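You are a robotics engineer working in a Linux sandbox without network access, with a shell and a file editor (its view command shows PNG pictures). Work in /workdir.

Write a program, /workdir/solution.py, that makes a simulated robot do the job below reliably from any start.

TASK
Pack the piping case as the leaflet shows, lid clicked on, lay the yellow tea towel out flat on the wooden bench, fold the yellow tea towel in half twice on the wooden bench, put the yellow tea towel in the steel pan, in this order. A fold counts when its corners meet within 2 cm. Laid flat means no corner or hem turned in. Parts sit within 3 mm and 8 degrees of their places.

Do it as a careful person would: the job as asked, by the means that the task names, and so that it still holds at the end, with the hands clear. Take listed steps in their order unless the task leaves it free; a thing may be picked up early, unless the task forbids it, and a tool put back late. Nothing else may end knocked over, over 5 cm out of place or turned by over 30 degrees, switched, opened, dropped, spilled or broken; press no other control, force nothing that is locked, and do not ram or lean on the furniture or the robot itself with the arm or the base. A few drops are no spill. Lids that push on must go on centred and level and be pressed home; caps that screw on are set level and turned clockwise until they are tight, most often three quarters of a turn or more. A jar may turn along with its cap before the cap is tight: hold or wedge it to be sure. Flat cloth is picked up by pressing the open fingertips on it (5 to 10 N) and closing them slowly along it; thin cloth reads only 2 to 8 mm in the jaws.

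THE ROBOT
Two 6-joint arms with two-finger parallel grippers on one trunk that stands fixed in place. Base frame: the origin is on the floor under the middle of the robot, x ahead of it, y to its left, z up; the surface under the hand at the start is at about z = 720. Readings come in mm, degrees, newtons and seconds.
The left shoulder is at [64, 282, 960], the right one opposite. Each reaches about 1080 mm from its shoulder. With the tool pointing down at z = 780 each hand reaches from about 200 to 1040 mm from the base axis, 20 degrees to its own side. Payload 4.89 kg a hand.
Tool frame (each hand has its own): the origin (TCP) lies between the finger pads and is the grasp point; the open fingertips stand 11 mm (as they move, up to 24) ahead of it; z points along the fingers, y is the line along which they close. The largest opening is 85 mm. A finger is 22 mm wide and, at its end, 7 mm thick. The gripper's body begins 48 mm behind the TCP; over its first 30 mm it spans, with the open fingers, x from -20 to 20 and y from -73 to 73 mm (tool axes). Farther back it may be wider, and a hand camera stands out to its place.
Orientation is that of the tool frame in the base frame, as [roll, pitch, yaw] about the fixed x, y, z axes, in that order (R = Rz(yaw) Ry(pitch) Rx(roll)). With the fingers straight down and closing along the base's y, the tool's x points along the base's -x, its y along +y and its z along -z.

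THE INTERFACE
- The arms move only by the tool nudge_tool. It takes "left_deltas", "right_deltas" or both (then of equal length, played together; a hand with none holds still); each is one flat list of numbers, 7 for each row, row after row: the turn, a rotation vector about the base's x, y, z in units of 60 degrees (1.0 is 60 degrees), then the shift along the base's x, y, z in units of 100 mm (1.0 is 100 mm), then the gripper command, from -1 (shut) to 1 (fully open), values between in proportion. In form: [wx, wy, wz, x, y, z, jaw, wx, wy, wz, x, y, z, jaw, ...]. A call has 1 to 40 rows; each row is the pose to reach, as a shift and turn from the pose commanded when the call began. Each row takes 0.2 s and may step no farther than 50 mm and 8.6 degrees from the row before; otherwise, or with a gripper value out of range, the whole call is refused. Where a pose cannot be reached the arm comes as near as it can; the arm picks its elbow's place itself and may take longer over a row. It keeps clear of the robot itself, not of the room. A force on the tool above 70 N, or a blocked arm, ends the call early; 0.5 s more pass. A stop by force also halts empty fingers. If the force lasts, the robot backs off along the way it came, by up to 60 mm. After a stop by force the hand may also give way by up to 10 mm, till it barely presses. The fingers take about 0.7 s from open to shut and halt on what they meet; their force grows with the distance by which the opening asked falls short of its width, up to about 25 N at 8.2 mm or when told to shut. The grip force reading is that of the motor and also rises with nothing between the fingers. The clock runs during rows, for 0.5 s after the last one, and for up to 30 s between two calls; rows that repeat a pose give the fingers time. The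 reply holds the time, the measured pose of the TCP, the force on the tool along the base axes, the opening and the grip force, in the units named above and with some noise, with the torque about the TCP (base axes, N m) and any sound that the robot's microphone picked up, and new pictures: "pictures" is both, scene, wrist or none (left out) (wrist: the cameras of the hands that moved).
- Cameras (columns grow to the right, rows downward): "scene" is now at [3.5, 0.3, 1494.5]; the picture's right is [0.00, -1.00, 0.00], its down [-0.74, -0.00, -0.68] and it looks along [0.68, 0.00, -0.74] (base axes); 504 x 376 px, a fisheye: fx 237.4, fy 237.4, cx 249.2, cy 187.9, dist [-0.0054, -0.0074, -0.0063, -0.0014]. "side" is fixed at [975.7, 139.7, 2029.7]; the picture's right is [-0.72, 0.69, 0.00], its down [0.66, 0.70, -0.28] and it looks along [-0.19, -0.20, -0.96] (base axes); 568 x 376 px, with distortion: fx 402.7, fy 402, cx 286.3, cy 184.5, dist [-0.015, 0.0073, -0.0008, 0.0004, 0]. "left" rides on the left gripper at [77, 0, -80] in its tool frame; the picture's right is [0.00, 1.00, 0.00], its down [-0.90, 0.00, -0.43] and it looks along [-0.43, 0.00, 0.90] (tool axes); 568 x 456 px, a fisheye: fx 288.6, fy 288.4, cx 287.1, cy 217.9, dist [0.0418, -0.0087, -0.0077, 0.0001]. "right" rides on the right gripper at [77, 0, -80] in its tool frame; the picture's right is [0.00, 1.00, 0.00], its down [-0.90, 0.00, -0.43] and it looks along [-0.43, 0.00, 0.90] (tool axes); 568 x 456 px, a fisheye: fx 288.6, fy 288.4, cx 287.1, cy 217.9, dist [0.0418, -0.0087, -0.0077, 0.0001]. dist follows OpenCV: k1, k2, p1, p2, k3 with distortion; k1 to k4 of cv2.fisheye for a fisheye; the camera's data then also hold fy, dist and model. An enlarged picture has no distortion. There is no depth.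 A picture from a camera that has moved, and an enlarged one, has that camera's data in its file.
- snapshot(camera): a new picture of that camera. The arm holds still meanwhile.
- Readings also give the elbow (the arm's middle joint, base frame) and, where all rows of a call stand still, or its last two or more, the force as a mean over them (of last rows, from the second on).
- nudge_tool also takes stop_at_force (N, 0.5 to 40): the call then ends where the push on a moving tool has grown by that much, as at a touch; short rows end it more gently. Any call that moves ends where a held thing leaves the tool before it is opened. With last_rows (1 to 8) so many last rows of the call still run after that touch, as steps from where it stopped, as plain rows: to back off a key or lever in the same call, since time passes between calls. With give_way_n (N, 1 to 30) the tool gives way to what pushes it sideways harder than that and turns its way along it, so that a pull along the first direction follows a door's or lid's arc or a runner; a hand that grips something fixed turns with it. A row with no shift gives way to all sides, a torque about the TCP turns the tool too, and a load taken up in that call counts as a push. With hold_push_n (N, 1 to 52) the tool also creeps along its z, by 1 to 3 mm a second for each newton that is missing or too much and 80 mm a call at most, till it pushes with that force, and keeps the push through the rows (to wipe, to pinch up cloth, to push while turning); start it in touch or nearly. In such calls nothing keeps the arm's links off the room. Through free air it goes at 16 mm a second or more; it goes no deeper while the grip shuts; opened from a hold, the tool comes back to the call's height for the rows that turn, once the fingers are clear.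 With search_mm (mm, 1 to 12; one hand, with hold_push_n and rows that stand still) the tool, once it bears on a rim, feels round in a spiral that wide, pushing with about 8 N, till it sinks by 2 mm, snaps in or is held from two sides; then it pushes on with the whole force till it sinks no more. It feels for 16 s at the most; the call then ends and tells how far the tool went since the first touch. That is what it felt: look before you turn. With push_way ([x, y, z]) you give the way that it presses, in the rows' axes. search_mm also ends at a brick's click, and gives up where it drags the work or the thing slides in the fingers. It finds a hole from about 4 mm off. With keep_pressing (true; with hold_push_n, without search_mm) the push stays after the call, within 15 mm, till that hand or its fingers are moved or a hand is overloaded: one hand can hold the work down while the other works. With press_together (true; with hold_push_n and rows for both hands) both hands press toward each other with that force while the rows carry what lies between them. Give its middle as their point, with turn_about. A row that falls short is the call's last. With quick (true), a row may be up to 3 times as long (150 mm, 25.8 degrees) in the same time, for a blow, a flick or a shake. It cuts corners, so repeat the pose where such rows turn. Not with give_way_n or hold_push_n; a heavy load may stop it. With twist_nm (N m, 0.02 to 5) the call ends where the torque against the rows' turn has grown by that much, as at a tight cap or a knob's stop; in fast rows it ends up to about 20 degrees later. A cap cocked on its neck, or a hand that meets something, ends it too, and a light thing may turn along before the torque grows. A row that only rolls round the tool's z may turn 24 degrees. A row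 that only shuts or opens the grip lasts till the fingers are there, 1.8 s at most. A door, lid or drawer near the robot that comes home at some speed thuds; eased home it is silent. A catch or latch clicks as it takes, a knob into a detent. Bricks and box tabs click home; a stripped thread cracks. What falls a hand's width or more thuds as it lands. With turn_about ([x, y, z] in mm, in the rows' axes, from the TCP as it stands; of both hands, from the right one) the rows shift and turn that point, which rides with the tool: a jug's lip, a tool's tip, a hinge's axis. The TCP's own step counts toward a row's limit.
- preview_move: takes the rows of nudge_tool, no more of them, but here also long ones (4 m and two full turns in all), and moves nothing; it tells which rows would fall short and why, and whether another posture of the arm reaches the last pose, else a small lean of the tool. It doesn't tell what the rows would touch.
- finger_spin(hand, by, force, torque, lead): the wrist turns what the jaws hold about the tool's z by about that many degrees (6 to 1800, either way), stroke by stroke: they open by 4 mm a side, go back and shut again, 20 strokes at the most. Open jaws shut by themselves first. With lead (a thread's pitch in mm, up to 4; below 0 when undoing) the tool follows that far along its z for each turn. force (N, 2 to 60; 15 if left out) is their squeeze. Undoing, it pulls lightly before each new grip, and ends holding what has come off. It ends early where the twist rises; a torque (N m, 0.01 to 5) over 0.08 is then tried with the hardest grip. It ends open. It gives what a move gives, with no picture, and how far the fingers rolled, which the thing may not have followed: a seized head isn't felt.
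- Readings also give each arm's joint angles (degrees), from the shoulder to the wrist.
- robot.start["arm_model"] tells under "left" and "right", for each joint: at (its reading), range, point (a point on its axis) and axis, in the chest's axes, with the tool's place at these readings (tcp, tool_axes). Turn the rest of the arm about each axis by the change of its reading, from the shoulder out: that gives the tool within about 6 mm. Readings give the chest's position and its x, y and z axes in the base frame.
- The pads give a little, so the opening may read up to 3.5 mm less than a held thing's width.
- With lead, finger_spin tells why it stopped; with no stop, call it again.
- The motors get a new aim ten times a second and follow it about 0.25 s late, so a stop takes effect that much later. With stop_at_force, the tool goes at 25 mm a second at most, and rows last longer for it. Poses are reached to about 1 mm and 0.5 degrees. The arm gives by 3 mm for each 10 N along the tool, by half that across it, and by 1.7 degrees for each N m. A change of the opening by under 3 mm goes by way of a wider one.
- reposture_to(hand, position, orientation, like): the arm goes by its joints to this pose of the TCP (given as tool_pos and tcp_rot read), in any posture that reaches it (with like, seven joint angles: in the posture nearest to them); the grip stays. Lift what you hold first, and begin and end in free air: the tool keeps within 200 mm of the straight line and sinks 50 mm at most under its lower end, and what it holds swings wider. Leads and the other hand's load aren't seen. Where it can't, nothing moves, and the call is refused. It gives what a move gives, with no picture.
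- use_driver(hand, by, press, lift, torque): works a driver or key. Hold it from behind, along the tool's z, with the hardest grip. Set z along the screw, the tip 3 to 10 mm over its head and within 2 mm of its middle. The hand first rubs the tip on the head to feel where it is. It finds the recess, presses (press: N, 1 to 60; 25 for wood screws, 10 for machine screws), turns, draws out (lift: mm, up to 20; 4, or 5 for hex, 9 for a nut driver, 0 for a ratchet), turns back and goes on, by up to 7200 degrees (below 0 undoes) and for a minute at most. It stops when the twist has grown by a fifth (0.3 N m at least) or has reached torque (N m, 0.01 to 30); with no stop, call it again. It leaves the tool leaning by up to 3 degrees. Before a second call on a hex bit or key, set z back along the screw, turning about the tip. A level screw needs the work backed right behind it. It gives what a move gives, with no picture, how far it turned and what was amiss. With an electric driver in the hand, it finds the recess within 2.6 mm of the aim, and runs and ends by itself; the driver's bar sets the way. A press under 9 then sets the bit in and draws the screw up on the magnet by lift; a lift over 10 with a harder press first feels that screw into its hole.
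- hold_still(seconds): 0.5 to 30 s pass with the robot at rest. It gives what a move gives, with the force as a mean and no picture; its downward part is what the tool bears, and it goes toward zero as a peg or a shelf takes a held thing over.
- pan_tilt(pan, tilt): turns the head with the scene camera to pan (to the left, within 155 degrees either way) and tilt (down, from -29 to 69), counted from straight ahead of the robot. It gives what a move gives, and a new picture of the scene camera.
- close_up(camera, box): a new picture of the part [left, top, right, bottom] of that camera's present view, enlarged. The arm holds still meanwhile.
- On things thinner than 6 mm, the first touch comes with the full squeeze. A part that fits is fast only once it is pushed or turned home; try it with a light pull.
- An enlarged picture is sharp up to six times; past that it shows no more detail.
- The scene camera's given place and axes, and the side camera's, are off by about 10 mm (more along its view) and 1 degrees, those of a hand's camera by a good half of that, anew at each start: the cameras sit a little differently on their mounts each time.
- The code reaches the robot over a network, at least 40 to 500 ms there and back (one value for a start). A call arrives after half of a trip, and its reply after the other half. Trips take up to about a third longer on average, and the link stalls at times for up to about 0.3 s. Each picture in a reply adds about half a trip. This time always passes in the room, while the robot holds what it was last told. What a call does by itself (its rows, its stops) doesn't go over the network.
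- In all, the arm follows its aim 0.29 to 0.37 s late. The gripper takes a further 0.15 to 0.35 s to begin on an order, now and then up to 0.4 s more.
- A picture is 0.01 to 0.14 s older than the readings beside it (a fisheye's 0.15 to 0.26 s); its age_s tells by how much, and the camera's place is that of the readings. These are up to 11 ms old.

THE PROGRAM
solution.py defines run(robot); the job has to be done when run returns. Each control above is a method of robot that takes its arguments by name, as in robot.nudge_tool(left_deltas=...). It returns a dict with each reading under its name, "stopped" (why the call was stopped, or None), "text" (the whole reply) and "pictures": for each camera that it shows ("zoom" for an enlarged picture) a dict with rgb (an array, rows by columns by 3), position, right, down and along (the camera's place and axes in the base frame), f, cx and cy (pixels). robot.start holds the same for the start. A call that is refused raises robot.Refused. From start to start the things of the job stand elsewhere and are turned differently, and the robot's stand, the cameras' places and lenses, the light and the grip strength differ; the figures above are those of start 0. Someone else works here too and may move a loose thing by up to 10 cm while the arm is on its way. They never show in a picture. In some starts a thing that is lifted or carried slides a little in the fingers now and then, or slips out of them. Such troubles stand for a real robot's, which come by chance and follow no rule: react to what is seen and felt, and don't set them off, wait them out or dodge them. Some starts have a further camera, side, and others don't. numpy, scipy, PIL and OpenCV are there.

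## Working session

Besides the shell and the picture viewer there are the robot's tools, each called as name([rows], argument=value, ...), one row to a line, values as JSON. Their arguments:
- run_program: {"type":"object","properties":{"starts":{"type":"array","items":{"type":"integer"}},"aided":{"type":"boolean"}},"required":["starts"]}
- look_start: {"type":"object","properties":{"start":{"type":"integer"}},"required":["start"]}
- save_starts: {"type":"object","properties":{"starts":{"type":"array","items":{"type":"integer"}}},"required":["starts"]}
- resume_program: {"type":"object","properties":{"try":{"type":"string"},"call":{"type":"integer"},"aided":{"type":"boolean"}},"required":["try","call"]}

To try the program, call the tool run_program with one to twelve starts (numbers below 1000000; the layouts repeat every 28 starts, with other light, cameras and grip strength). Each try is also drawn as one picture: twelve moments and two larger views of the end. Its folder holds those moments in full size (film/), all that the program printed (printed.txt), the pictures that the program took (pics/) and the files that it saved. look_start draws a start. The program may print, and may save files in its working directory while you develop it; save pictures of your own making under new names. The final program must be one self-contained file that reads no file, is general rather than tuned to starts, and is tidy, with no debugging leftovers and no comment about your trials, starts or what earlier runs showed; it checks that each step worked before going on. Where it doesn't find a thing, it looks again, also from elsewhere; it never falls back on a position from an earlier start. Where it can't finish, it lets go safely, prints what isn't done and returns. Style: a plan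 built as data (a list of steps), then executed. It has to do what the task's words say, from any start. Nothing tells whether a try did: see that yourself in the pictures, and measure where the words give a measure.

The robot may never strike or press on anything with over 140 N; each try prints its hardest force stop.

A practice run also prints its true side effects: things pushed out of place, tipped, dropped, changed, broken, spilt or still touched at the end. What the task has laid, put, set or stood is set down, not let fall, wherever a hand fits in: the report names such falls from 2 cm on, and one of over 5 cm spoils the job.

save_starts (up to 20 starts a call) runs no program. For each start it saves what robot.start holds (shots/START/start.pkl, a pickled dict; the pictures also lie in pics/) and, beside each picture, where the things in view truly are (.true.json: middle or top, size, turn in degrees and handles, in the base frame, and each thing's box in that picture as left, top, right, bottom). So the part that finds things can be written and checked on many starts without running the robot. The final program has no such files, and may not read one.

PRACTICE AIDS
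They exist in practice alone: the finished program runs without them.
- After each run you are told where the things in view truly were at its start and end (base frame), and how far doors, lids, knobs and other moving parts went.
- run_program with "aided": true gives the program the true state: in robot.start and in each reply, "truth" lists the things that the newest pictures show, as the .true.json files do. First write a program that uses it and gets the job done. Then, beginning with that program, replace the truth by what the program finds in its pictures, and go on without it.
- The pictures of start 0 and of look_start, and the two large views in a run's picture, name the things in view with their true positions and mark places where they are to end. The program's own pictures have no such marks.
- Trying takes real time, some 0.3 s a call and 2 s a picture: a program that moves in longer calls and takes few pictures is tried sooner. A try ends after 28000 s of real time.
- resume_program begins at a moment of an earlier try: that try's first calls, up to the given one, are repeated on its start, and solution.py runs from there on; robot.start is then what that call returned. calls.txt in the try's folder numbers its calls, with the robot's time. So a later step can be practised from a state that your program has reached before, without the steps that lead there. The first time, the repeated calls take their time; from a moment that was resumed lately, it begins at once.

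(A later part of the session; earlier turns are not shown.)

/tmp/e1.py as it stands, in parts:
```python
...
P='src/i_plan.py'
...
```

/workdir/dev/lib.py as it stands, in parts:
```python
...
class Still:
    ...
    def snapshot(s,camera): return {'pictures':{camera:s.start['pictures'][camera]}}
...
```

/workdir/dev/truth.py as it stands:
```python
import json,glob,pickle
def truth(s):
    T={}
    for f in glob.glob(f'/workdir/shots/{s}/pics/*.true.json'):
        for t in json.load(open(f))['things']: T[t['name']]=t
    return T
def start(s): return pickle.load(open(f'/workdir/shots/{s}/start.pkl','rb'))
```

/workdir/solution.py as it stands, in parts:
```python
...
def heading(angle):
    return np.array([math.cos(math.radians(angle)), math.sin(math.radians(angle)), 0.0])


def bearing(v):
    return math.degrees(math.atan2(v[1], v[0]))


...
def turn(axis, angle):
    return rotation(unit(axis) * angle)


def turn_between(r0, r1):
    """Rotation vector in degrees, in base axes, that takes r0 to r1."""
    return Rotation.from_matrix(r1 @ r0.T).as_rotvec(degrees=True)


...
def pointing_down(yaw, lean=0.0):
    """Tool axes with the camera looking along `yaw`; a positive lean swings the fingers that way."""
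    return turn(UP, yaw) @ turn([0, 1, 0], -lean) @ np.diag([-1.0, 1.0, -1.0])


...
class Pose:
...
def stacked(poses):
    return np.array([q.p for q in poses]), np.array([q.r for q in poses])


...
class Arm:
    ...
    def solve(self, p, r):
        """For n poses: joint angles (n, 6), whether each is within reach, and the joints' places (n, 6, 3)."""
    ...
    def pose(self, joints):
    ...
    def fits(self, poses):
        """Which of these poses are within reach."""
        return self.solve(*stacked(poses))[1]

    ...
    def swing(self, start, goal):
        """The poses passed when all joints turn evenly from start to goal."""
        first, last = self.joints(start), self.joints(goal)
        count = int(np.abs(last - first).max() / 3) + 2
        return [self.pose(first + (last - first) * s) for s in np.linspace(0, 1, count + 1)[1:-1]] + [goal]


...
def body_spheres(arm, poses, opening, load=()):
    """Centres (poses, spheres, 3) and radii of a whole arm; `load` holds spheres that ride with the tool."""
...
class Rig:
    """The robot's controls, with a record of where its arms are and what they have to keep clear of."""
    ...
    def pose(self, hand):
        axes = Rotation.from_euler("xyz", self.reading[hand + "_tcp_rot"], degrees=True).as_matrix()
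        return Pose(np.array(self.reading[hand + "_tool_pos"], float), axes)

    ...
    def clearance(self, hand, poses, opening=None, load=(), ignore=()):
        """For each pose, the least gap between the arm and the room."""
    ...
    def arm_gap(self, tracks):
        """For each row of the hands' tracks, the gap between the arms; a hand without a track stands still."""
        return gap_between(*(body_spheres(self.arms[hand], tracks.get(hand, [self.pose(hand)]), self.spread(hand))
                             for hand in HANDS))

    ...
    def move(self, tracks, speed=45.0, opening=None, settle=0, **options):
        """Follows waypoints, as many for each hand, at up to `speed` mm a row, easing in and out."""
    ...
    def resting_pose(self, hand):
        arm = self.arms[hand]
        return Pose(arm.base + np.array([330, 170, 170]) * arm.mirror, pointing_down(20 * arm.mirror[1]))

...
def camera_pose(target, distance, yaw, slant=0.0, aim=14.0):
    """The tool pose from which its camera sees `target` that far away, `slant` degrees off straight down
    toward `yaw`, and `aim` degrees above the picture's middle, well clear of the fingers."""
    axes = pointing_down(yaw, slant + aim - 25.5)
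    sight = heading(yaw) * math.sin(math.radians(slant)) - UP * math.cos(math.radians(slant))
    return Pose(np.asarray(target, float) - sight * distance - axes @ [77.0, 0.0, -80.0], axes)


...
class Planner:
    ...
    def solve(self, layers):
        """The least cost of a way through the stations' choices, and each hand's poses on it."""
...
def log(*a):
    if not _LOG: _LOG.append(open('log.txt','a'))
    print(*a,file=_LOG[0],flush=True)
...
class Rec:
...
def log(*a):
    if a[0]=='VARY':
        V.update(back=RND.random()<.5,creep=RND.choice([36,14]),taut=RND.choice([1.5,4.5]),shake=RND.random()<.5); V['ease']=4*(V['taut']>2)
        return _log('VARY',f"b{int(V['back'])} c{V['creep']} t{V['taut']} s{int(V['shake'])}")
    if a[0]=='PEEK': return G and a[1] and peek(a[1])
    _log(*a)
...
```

```bash
cd /workdir; cat dev/why.py; ls shots/22 shots/22/pics shots/26/pics; sed -n 275,325p src/i_plan.py
```

```text
"""python dev/why.py N [-L]: why the first failing Planner.choose of the kin test fails"""
import sys
N=int(sys.argv[1]); sys.argv=[a for a in sys.argv if not a.isdigit()]
exec(open('/workdir/dev/t_kin.py').read())
from collections import Counter
class Stop(BaseException): pass
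oc=Planner.choose
def explain(self,stations,flips):
    opts={}
    for hand in HANDS:
        opts[hand]=[]; why=[]
        for flip in [flips.get(hand,0)] if hand in flips or hand not in stations[0] else (0,180):
            ch=[self.choices(hand,s,flip) for s in stations]
            bad=[k for k,c in enumerate(ch) if not c]
            if not bad: opts[hand].append(ch)
            else: why.append(f"{bad[0]-len(stations) if bad[0]>3 else bad[0]}{'room' if len(self.reachable(hand,stations[bad[0]].get(hand) or self.rig.resting_pose(hand),flip)[0]) else 'reach'}")
        if not opts[hand]: return f'{hand} {why}'
    out=[]
    for l,r in itertools.product(*opts.values()):
        g=[k for k,(a,b) in enumerate(zip(l,r)) if not np.isfinite(self.gap_costs(a[3],b[3]).min())]
        if g: out.append(f'gap{g[0]}'); continue
        c,t=self.solve(list(zip(l,r))); out.append('roll' if t is None else 'ok' if self.is_clear(t,stations[0]) else 'between')
    return ' '.join(out)
def choose(self,schemes,middle,holding):
    s=oc(self,schemes,middle,holding)
    if s is None:
        R=self.rank(schemes); print(len(schemes),len(R),'\n'.join(l[:200] for l in OUT if l.startswith('SCHEME')))
        for scheme in R[::max(1,len(R)//14)]:
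            poses={h:self.rig.pose(h) for h in holding}; st={**{h:Aim.of(poses[h],f) for h,f in holding.items()},**scheme.pinches}
            lifting=[{**poses,**scheme.pinches}]+scheme.hang.lifting(st,middle,scheme.lay.path(scheme.hang.drop)[0]); B=SC[0].bench
            print(np.round(B.pose.to_local(scheme.lay.frame.p)[:2]+[347,0]),round(wrap(bearing(scheme.lay.frame.r[:,0])-B.yaw)),scheme.lay.height,'seq',[explain(self,[q],{}) for q in scheme.sequels],'main',explain(self,lifting+scheme.lay.stations(scheme.hang)+scheme.lay.leaving(scheme.hang),holding))
        raise Stop()
    return s
Planner.choose=choose; SC=[]; om=mkscene
def mkscene(n):
    r=om(n); SC.append(r[2]); return r
try: print(trial(N))
except Stop: pass
shots/22:
pics
start.pkl

shots/22/pics:
000_left.json
000_left.png
000_left.true.json
000_right.json
000_right.png
000_right.true.json
000_scene.json
000_scene.png
000_scene.true.json
000_side.json
000_side.png
000_side.true.json

shots/26/pics:
000_left.json
000_left.png
000_left.true.json
000_right.json
000_right.png
000_right.true.json
000_scene.json
000_scene.png
000_scene.true.json
000_side.json
000_side.png
000_side.true.json
        return None

    def work_out(self, scheme, middle, holding):
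        """The scheme with its tracks; `holding` has the flip of each hand that holds the cloth already."""
        poses = {hand: self.rig.pose(hand) for hand in holding}
        start = {**{hand: Aim.of(poses[hand], flip) for hand, flip in holding.items()}, **scheme.pinches}
        after = min([self.best_way([sequel], {})[0] for sequel in scheme.sequels], default=0.0)
        laying = scheme.lay.stations(scheme.hang)
        lifting = [{**poses, **scheme.pinches}] + scheme.hang.lifting(start, middle, scheme.lay.path(scheme.hang.drop)[0])
        cost, tracks, flips = self.best_way(lifting + laying + scheme.lay.leaving(scheme.hang), holding) if np.isfinite(after) else (np.inf, None, None)
        order = tracks and self.pinching_order(scheme.pinches, tracks)
        if order is None:
            return None
        marks = [0, len(lifting), len(lifting) + len(laying), None]
        lifting, laying, leaving = [{hand: track[first:last] for hand, track in tracks.items()} for first, last in zip(marks, marks[1:])]
        return replace(scheme, cost=scheme.cost + scheme.lay.cost + cost + after, flips=flips, lifting=lifting, laying=laying,
                       leaving=leaving, pinches={hand: scheme.pinches[hand] for hand in order})

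    def rank(self, schemes):
        """Those of the schemes that may be in reach, the most promising first."""
        costs = []
        for scheme in schemes:
            stations = scheme.lay.stations(scheme.hang)
            costs.append(scheme.cost + scheme.lay.cost + self.estimate([scheme.pinches, *(stations[k] for k in (-1, 0, 2, -2))]))
            if np.isfinite(costs[-1]):
                costs[-1] += min([self.estimate([sequel]) for sequel in scheme.sequels], default=0.0)
        return [schemes[k] for k in np.argsort(costs) if np.isfinite(costs[k])]

    def choose(self, schemes, middle, holding):
        """The best of these schemes that the arms can follow; None if there is none."""
        ranked, found, t0 = self.rank(schemes), [], time.time()
        for tried, k in enumerate(np.unique(np.geomspace(1, len(ranked), 130).astype(int)) if ranked else []):
            found += filter(None, [self.work_out(ranked[k - 1], middle, holding)])
            if len(found) * (tried + 1) >= 25:
                break
        log('  plan',len(schemes),len(ranked),ranked and tried,[round(s.cost) for s in found],round(time.time()-t0))
        return min(found, key=lambda scheme: scheme.cost, default=None)
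```

```bash
cd /workdir; python - <<'E'
from PIL import Image
a=Image.open('shots/22/pics/000_side.png').resize((1136,752),Image.LANCZOS); b=Image.open('shots/26/pics/000_side.png').resize((1136,752),Image.LANCZOS)
o=Image.new('RGB',(1136,1504)); o.paste(a,(0,0)); o.paste(b,(0,752)); o.save('view/a.png')
E
python - <<'E'
import pickle
s=pickle.load(open('/workdir/shots/22/start.pkl','rb'))
print(s['arm_model']['left']); print(s['chest position'])
E
```

```text
{'at': [29.31, 22.43, 0.0, 76.9, 99.32, 90.0, 29.33], 'range': [[-170.0, 170.0], [-95.0, 112.0], [0.0, 0.0], [2.0, 164.0], [-66.0, 273.0], [-170.0, 170.0], [-175.0, 175.0]], 'point': [[60.0, 420.0, 0.0], [-7.5, 299.7, 0.0], [-7.5, 299.7, 0.0], [198.0, 334.5, 392.9], [535.3, 145.2, 329.3], [473.1, 34.4, 329.3], [560.3, -14.5, 229.3]], 'axis': [[0.0, 0.0, -1.0], [0.4895, 0.872, 0.0], [0.0, 0.0, 0.0], [0.4895, 0.872, 0.0], [-0.4895, -0.872, 0.0], [0.872, -0.4895, 0.0], [0.0001, 0.0, 1.0]], 'slides': [False, False, False, False, False, False, False], 'tcp': [560.3, -14.5, 87.3], 'tool_axes': [[-1.0, -0.0004, 0.0001], [-0.0004, 1.0, 0.0], [-0.0001, 0.0, -1.0]]}
[-0.1, -0.1, 960.0]
```

View /workdir/view/a.png

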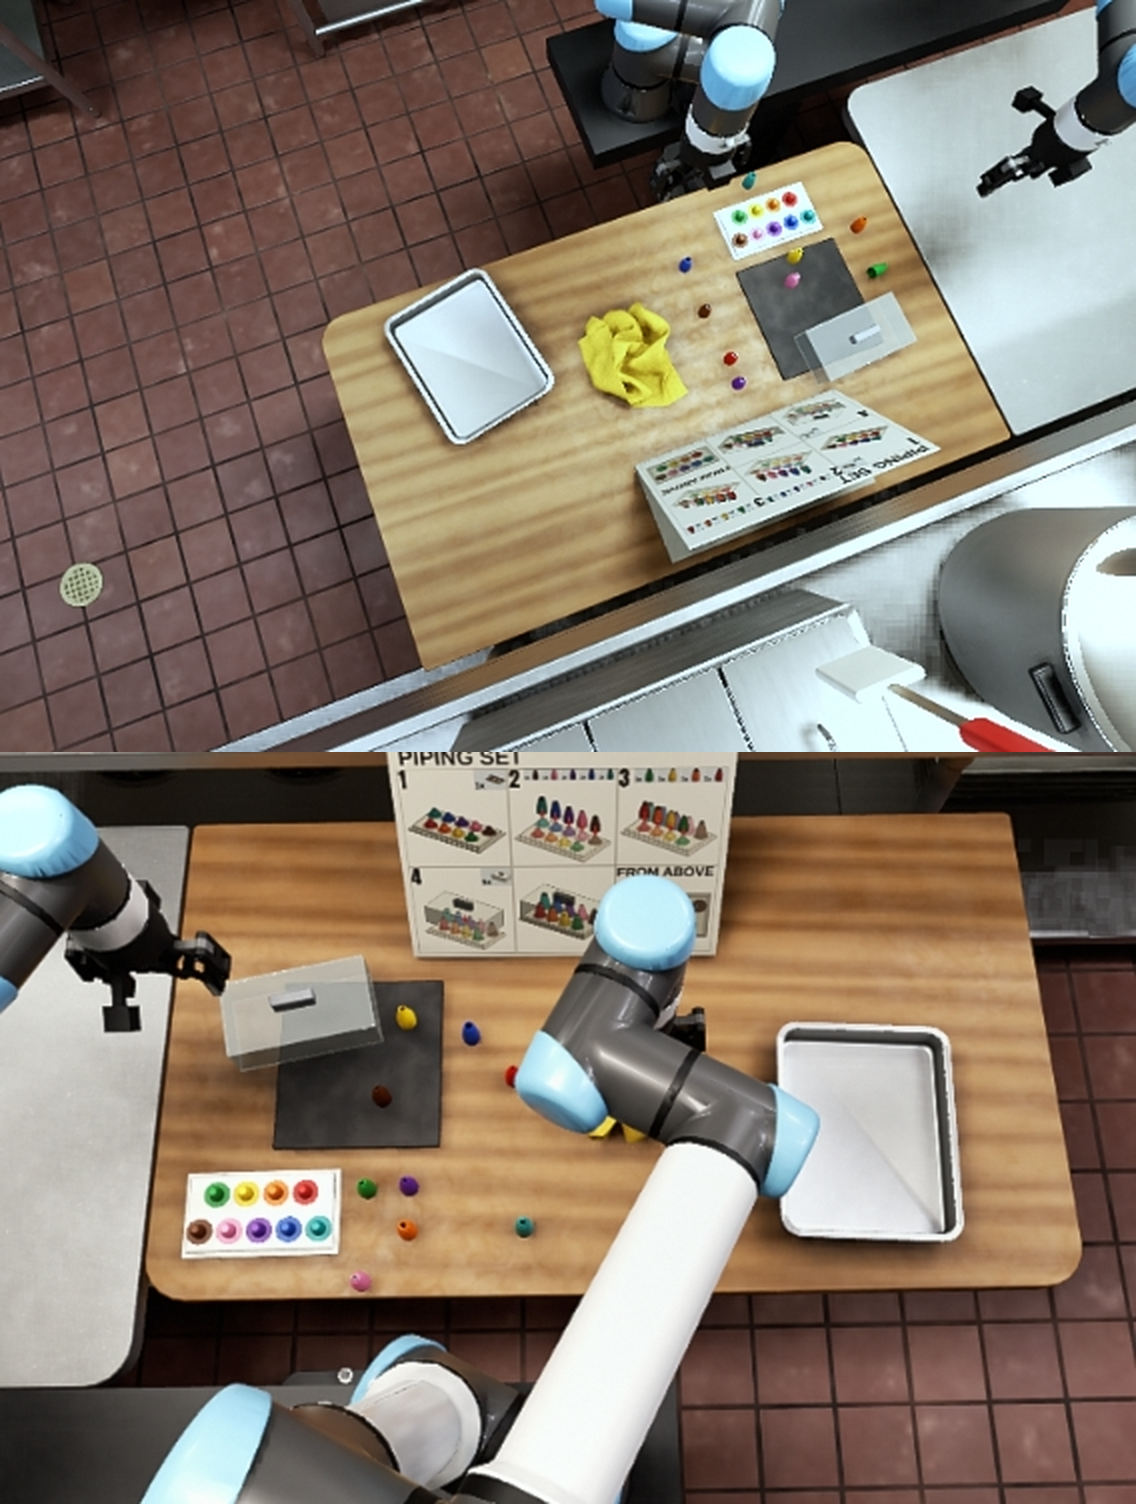

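```bash
cd /workdir; cat > exp/pv.py <<'E'
def run(robot):
    robot=Rec(robot); rig=Rig(robot); rig.things={}
    for h in ('right','left'): rig.move({h:rig.arms[h].swing(rig.pose(h),rig.resting_pose(h))})
    arm=rig.arms['left']; P=rig.pose('left')
    for x,y,z,tilt in [(x,y,z,t) for z in (760,1100) for x in (200,300,420) for y,t in ((-100,0),(-250,0),(-400,20),(-520,45))]:
        way=bearing(np.array([x,y,0])-arm.base*[1,1,0]); Q=Pose(np.array([x,y,z],float),turn(heading(way+90),-tilt)@pointing_down(way))
        J,f,pl=arm.solve(*stacked([Q]))
        if not f[0]: log('nofit',x,y,z,tilt); continue
        path=arm.swing(P,Q); path=path[::max(1,len(path)//12)]+[Q]
        rows=[float(v) for q in path for v in [*turn_between(P.r,q.r)/60,*(q.p-P.p)/100,1]]
        c,r=body_spheres(arm,[Q],85.); d=np.hypot(c[0,:,0],c[0,:,1])-r; k=np.argmin(d)
        try: t=robot._r.preview_move(left_deltas=rows)['text']
        except robot.Refused as e: t='REF '+str(e)
        log(x,y,z,tilt,'J',np.round(J[0,:3]),'near',np.round(c[0,k]),round(d[k]),'gap',round(rig.arm_gap({'left':[Q]})[0]),'|',t[:260].replace('\n',' '))
    Q=camera_pose(np.array([0,0,1250.]),520,-150,85,14); print(arm.fits([Q]))
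    for yaw,tilt,d in itertools.product((-140,-160,180,160),(75,60,45),(450,600)):
        Q=camera_pose(np.array([0,0,1150.]),d,yaw,tilt,14)
        if arm.fits([Q])[0] and rig.arm_gap({'left':arm.swing(P,Q)}).min()>60 and rig.clearance('left',arm.swing(P,Q)).min()>100:
            log('view',yaw,tilt,d); rig.move({'left':arm.swing(P,Q)}); robot.snapshot(camera='left'); break
E
python dev/build.py rec pv && cp solution.py /tmp/pv_solution.py; grep -n "def camera_pose" -A12 src/*.py; grep -n "def pointing_down" -A5 src/*.py; cat dev/build.py
```

```text
3005 lines
src/e_cam.py:149:def camera_pose(target, distance, yaw, slant=0.0, aim=14.0):
src/e_cam.py-150-    """The tool pose from which its camera sees `target` that far away, `slant` degrees off straight down
src/e_cam.py-151-    toward `yaw`, and `aim` degrees above the picture's middle, well clear of the fingers."""
src/e_cam.py-152-    axes = pointing_down(yaw, slant + aim - 25.5)
src/e_cam.py-153-    sight = heading(yaw) * math.sin(math.radians(slant)) - UP * math.cos(math.radians(slant))
src/e_cam.py-154-    return Pose(np.asarray(target, float) - sight * distance - axes @ [77.0, 0.0, -80.0], axes)
src/a_base.py:73:def pointing_down(yaw, lean=0.0):
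src/a_base.py-74-    """Tool axes with the camera looking along `yaw`; a positive lean swings the fingers that way."""
src/a_base.py-75-    return turn(UP, yaw) @ turn([0, 1, 0], -lean) @ np.diag([-1.0, 1.0, -1.0])
src/a_base.py-76-
src/a_base.py-77-
src/a_base.py-78-def finger_reach(opening):
import sys,glob
fs=sys.argv[1:]
src=sorted(glob.glob('/workdir/src/*.py'))
if fs and fs[0]=='-b': src=src[:2]; fs=fs[1:]
txt='\n\n'.join(open(f).read().rstrip('\n')+'\n' for f in src+['/workdir/exp/'+f+'.py' for f in fs])
open('/workdir/solution.py','w').write(txt); compile(txt,'solution.py','exec'); print(len(txt.splitlines()),'lines')
```

```bash
cd /workdir; sed -i 's/turn(heading(way+90),-tilt)@pointing_down(way)/pointing_down(way,tilt)/' exp/pv.py; python dev/build.py rec pv
```

```text
3005 lines
```

run_program(starts=[22], aided=true)

```text
start 22: the program ran to its end; ended at 15 s after 29 calls; force stops 0; side effects: none; picture: runs/029_start22/film.png
truly, at the start (base frame, mm): piping case middle [388.0, -255.0, 736.0], turned -90.0 degrees; red piping tip middle [630.0, -446.0, 741.0], turned -137.0 degrees; orange piping tip middle [465.0, -87.0, 741.0], turned -14.0 degrees; yellow piping tip middle [482.0, -243.0, 749.0], turned 114.0 degrees; green piping tip middle [566.0, -89.0, 730.0], turned -174.0 degrees; teal piping tip middle [297.0, -259.0, 741.0], turned -38.0 degrees; blue piping tip middle [421.0, -455.0, 741.0], turned -89.0 degrees; purple piping tip middle [681.0, -450.0, 741.0], turned -178.0 degrees; pink piping tip middle [528.0, -270.0, 749.0], turned -156.0 degrees; brown piping tip middle [524.0, -456.0, 741.0], turned 160.0 degrees; case lid middle [683.0, -212.0, 768.0], turned -86.0 degrees; yellow tea towel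 middle [549.0, -630.0, 745.0], its own corners [[545.0, -590.0, 721.0], [456.0, -670.0, 734.0], [492.0, -653.0, 768.0], [661.0, -548.0, 723.0]], 23% lying open; wooden bench top [621.0, -590.0, 720.0], turned 90.0 degrees; towel pan top [449.0, -922.0, 724.0], turned -78.0 degrees; black pastry board middle [588.0, -255.0, 724.0], turned -90.0 degrees
truly, at the end (base frame, mm): piping case middle [388.0, -255.0, 736.0], turned -90.0 degrees; red piping tip middle [630.0, -446.0, 741.0], turned -137.0 degrees; orange piping tip middle [465.0, -87.0, 741.0], turned -14.0 degrees; yellow piping tip middle [482.0, -243.0, 749.0], turned 114.0 degrees; green piping tip middle [566.0, -89.0, 730.0], turned -174.0 degrees; teal piping tip middle [297.0, -259.0, 741.0], turned -38.0 degrees; blue piping tip middle [421.0, -455.0, 741.0], turned -89.0 degrees; purple piping tip middle [681.0, -450.0, 741.0], turned -178.0 degrees; pink piping tip middle [528.0, -270.0, 749.0], turned -156.0 degrees; brown piping tip middle [524.0, -456.0, 741.0], turned 160.0 degrees; case lid middle [683.0, -212.0, 768.0], turned -86.0 degrees; yellow tea towel middle [549.0, -630.0, 745.0], its own corners [[545.0, -590.0, 721.0], [456.0, -670.0, 734.0], [492.0, -653.0, 768.0], [661.0, -548.0, 723.0]], 23% lying open; wooden bench top [621.0, -590.0, 720.0], turned 90.0 degrees; towel pan top [449.0, -922.0, 724.0], turned -78.0 degrees
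[False]
```

```bash
cd /workdir; cut -c1-250 runs/029_start22/log.txt
```

```text
#1 t2 r1 nudge  r5 [390.3, -589.0, 1129.8] F[-0.1, -1.2, -0.2] w85.0 g0.1 
#2 t6 r3 nudge  l18 [390.7, 588.4, 1129.1] F[0.0, 0.6, -0.4] w85.3 g0.0 
200 -100 760 0 J [ 61.  29. 118.] near [ 133.  -23. 1002.] 89 gap 96 | left hand would fall short: row 14 (row 14: the arm would meet the robot's body; short by 24.0 mm and 2.0 degrees; no clear posture reaches the last pose from here)
200 -250 760 0 J [67. 43. 91.] near [  50.  103. 1273.] 48 gap -30 | left hand would fall short: row 14, 15 (row 14: the arm would meet the other arm; short by 54.0 mm and 3.0 degrees; no clear posture reaches the last pose from here)
200 -400 760 20 J [70. 54. 76.] near [  52.   50. 1208.] 6 gap -78 | left hand would fall short: row 14, 15 (row 14: the arm would meet the other arm; short by 73.0 mm and 5.0 degrees; no clear posture reaches the last pose from here)
200 -520 760 45 J [72. 69. 61.] near [5.800e+01 1.000e+00 1.113e+03] -8 gap -74 | left hand would fall short: row 14, 15 (row 14: the arm would meet the other arm; short by 107.0 mm and 6.0 degrees; no clear posture reaches the last pose from here)
300 -100 760 0 J [ 52.  32. 112.] near [  95.  159. 1319.] 119 gap 149 | every row is in reach
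300 -250 760 0 J [59. 45. 85.] near [  98.   91. 1259.] 68 gap 54 | every row is in reach
300 -400 760 20 J [64. 57. 71.] near [  97.   42. 1193.] 40 gap -9 | left hand would fall short: row 14 (row 14: the arm would meet the other arm; short by 20.0 mm and 1.0 degrees; no clear posture reaches the last pose from here; it does with the to
300 -520 760 45 J [66. 71. 55.] near [  74.   59. 1073.] 28 gap -7 | left hand would fall short: row 14, 15 (row 14: the arm would meet the other arm; short by 50.0 mm and 3.0 degrees; no clear posture reaches the last pose from here; it does with th
420 -100 760 0 J [ 43.  38. 101.] near [ 158.  145. 1297.] 148 gap 216 | every row is in reach
420 -250 760 0 J [52. 51. 75.] near [ 125.  122. 1184.] 109 gap 126 | every row is in reach
420 -400 760 20 J [57. 62. 60.] near [ 119.   85. 1127.] 80 gap 63 | every row is in reach
420 -520 760 45 J [60. 77. 43.] near [ 118.   54. 1041.] 64 gap 66 | every row is in reach
200 -100 1100 0 J [61.  4. 92.] near [ 133.  -23. 1342.] 89 gap 70 | every row is in reach
200 -250 1100 0 J [67. 25. 66.] near [   7.  203. 1345.] 137 gap -48 | left hand would fall short: row 14, 15 (row 14: the arm would meet the other arm; short by 46.0 mm and 3.0 degrees; no clear posture reaches the last pose from here)
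200 -400 1100 20 J [70. 36. 55.] near [  20.  138. 1303.] 74 gap -55 | left hand would fall short: row 14, 15 (row 14: the arm would meet the other arm; short by 54.0 mm and 4.0 degrees; no clear posture reaches the last pose from here; it does with 
200 -520 1100 45 J [72. 46. 51.] near [  30.   86. 1253.] 25 gap -63 | left hand would fall short: row 14, 15 (row 14: the arm would meet the other arm; short by 24.0 mm and 2.0 degrees; no clear posture reaches the last pose from here; it does with 
300 -100 1100 0 J [52.  9. 87.] near [ 222.  -34. 1342.] 179 gap 120 | every row is in reach
300 -250 1100 0 J [59. 29. 59.] near [  50.  173. 1331.] 114 gap 51 | every row is in reach
300 -400 1100 20 J [64. 40. 49.] near [  61.  115. 1285.] 64 gap 27 | every row is in reach
300 -520 1100 45 J [66. 50. 45.] near [  70.   68. 1233.] 31 gap -2 | every row is in reach
420 -100 1100 0 J [43. 17. 76.] near [  61.  235. 1366.] 177 gap 211 | every row is in reach
420 -250 1100 0 J [52. 38. 46.] near [ 116.  133. 1297.] 111 gap 162 | every row is in reach
420 -400 1100 20 J [57. 49. 34.] near [ 122.   80. 1241.] 80 gap 83 | every row is in reach
420 -520 1100 45 J [60. 58. 29.] near [ 126.   40. 1183.] 66 gap 21 | every row is in reach
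view -140 75 450
#3 t14 r10 nudge  l23 [264.1, 226.5, 1283.2] F[1.0, 0.4, 0.8] w85.3 g0.0 
#4 t15 r11 nudge  l2 [251.2, 212.7, 1299.9] F[-0.2, 0.7, -0.5] w85.3 g0.1 
#5 t0 r13 snaps left  taken:
```

View /workdir/runs/029_start22/film.png

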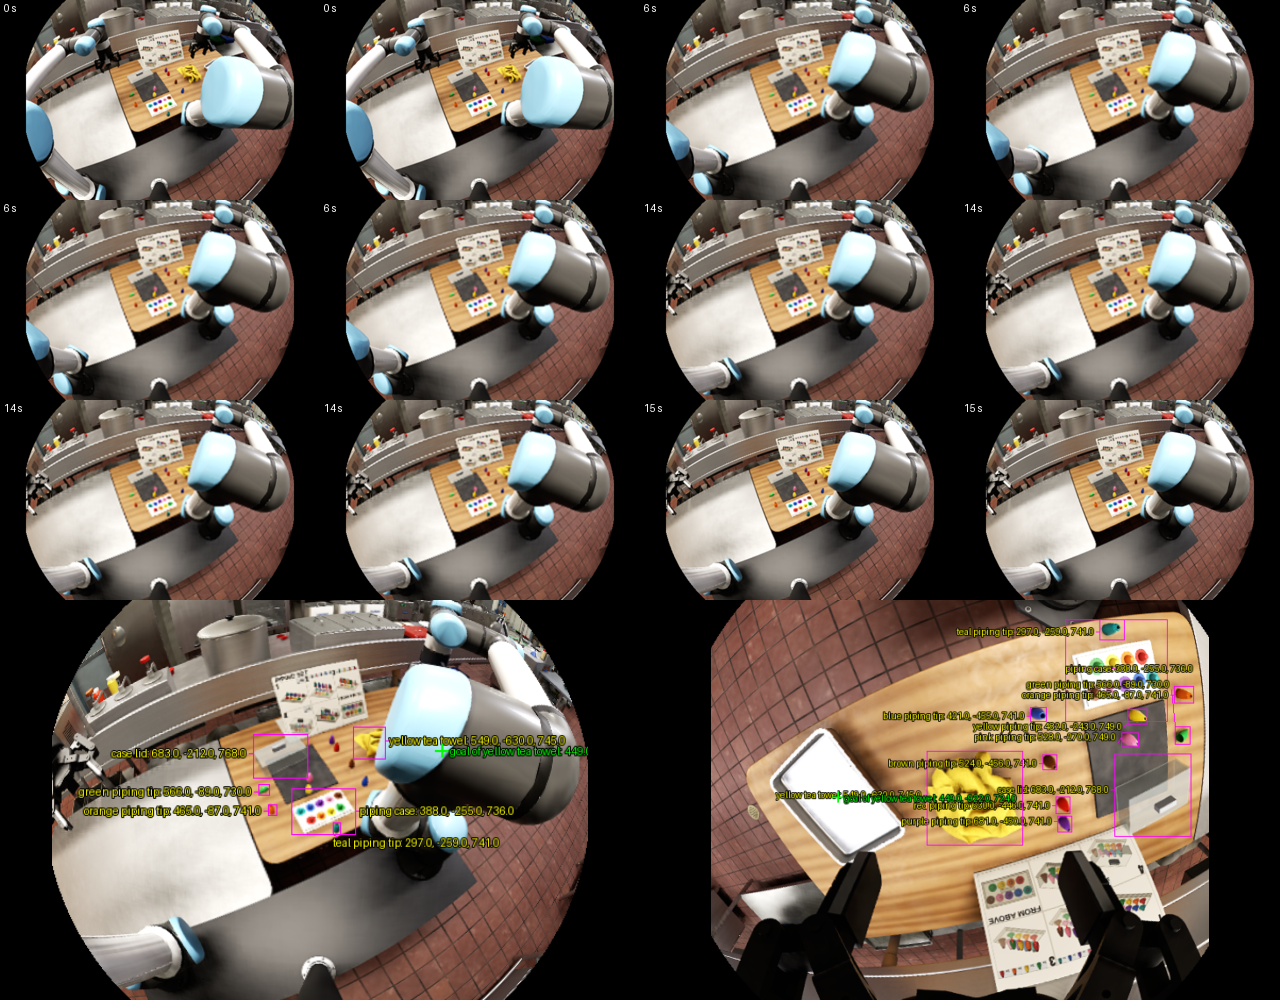

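```bash
cd /workdir; ls runs/029_start22/pics; python - <<'E'
from PIL import Image
import glob
f=sorted(glob.glob('/workdir/runs/029_start22/pics/*left.png'))[-1]; print(f)
Image.open(f).resize((852,684),Image.LANCZOS).save('/workdir/view/a.png')
E
```

```text
000_left.json
000_left.png
000_right.json
000_right.png
000_scene.json
000_scene.png
000_side.json
000_side.png
031_left.json
031_left.png
/workdir/runs/029_start22/pics/031_left.png
```

View /workdir/view/a.png

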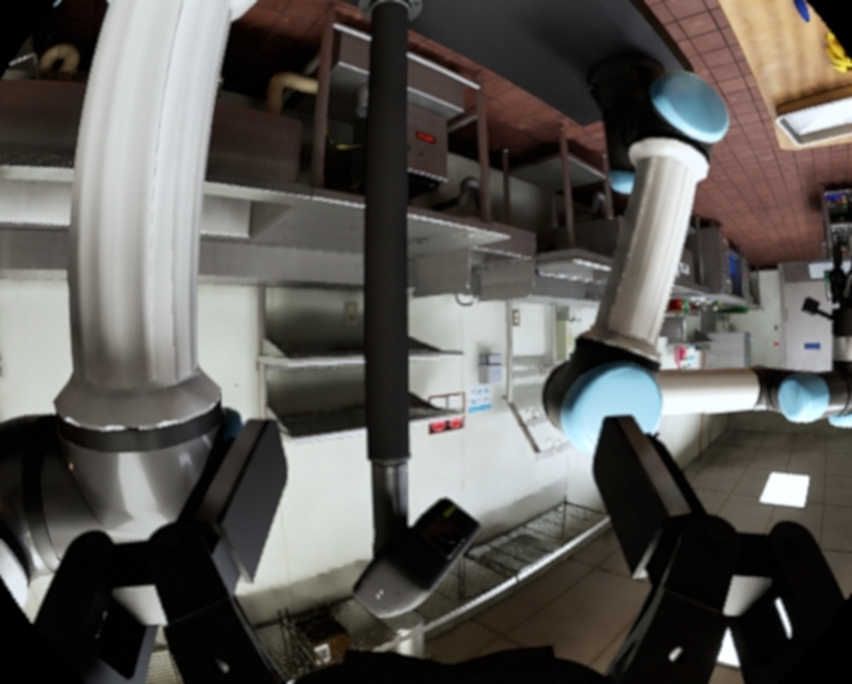

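```bash
cd /workdir; cat dev/lib.py | head -60; sed -n 1,75p src/e_cam.py
```

```text
import sys,glob,json,pickle,os
sys.path.insert(0,'/workdir/dev')
from truth import truth,start
from mont import mont
for f in sorted(glob.glob('/workdir/src/*.py')): exec(compile(open(f).read(),f,'exec'))
def bgr(i): return np.ascontiguousarray(i[...,::-1])
def show(ims,cols,labels=None,size=None,out='/workdir/view/a.png'): cv2.imwrite(out,mont([bgr(i) if i.ndim==3 else i for i in ims],cols,labels,size))
def loadpic(png):
    d=json.load(open(png[:-3]+'json')); d['rgb']=bgr(cv2.imread(png)); return d
class Still:
    """fake robot that only returns the start pictures"""
    def __init__(s,n): s.start=start(n)
    def snapshot(s,camera): return {'pictures':{camera:s.start['pictures'][camera]}}
def shots(run):
    out=[json.loads(l) for l in open(f'/workdir/runs/{run}/shots.jsonl')]
    pngs=[p for p in sorted(glob.glob(f'/workdir/runs/{run}/pics/*.png'),key=lambda p:int(os.path.basename(p).split('_')[0])) if not os.path.basename(p).startswith('000')]
    pngs=pngs[len(pngs)-len(out):] if len(pngs)>len(out) else pngs
    for d,p in zip(out,pngs):
        assert p.endswith(d['cam']+'.png'),(p,d['cam']); d['png']=p
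    return [d for d in out if 'png' in d]
class Fake:
    def __init__(s,n): s.start=start(n%28)
def mkrig(run): return Rig(Fake(int(run.split('start')[1])))
def mkview(rig,d):
    rig.reading=d['reading']; p=dict(d['pic']); p['rgb']=bgr(cv2.imread(d['png'])); return rig.view_of(d['camera'],p)
# ---------------------------------------------------------------- pictures

@dataclass
class Sheet:
    """A level grid of pixels: columns along the frame's x, rows along its y."""

    frame: Pose
    size: tuple
    scale: float

    @staticmethod
    def around(centre, size, scale, yaw=0.0):
        return Sheet(Pose(np.array(centre, float), turn(UP, yaw)), size, scale)

    @property
    def shape(self):
        return int(self.size[1] / self.scale), int(self.size[0] / self.scale)

    def to_base(self, pixels):
        flat = (np.asarray(pixels, float) - (np.array(self.shape[::-1]) - 1) / 2) * self.scale
        return self.frame.p + flat @ self.frame.r[:, :2].T

    def to_pixels(self, points):
        flat = (np.asarray(points, float)[..., :2] - self.frame.p[:2]) @ self.frame.r[:2, :2]
        return flat / self.scale + (np.array(self.shape[::-1]) - 1) / 2

    def points(self):
        return self.to_base(np.dstack(np.meshgrid(np.arange(self.shape[1]), np.arange(self.shape[0]))))


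class View:
    """A picture and its camera. `mount` is the camera's measured offset from where it is said to be."""

    def __init__(self, camera, picture, mount):
        self.camera = camera
        self.rgb = np.ascontiguousarray(picture["rgb"])
        axes = np.column_stack([picture["right"], picture["down"], picture["along"]])
        self.given = Pose(np.array(picture["position"], float), Rotation.from_matrix(axes).as_matrix())
        self.focal = np.array([picture["f"], picture.get("fy", picture["f"])], float)
        self.centre = np.array([picture["cx"], picture["cy"]], float)
        self.fisheye = np.array(picture["dist"], float) if picture.get("model") == "fisheye" else None
        self.remount(mount)
        self.hidden = np.zeros(self.rgb.shape[:2], np.uint8)
        if self.fisheye is not None:
            rows, columns = np.indices(self.hidden.shape)
            self.hidden[np.hypot(columns - self.centre[0], rows - self.centre[1]) > 1.04 * self.focal[0]] = 1
        self.hue, self.saturation, value = cv2.split(cv2.cvtColor(self.rgb.astype(np.float32) / 255, cv2.COLOR_RGB2HSV))
        timber = (abs(self.hue - 31) < 9) & (abs(self.saturation - 0.48) < 0.2) & (value > 0.4)
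        plenty = timber.mean() > 0.03
        self.brightness = value / (np.median(value[timber]) if plenty else 0.78)
        self.wood_saturation = np.percentile(self.saturation[timber], 80) if plenty else 0.6

    def remount(self, mount):
        self.pose = self.given.carrying(Pose(mount[:3], rotation(mount[3:])))

    def _bent(self, angle):
        return angle * np.polyval([*self.fisheye[::-1], 1.0], angle ** 2)

    def project(self, points):
        local = self.pose.to_local(points)
        if self.fisheye is None:
            return local[..., :2] / np.maximum(local[..., 2:], 1e-3) * self.focal + self.centre
        aside = np.maximum(np.linalg.norm(local[..., :2], axis=-1, keepdims=True), 1e-9)
        angle = np.arctan2(aside, local[..., 2:])
        return local[..., :2] / aside * np.where(angle < 1.3, self._bent(angle), 2 * angle) * self.focal + self.centre

    def rays(self, pixels):
        flat = (np.asarray(pixels, float) - self.centre) / self.focal
        if self.fisheye is None:
            local = np.concatenate([flat, np.ones_like(flat[..., :1])], -1)
        else:
            aside = np.maximum(np.linalg.norm(flat, axis=-1, keepdims=True), 1e-9)
            angles = np.linspace(0, 1.3, 400)
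            angle = np.interp(aside, self._bent(angles), angles)
            local = np.concatenate([flat / aside * np.sin(angle), np.cos(angle)], -1)
```

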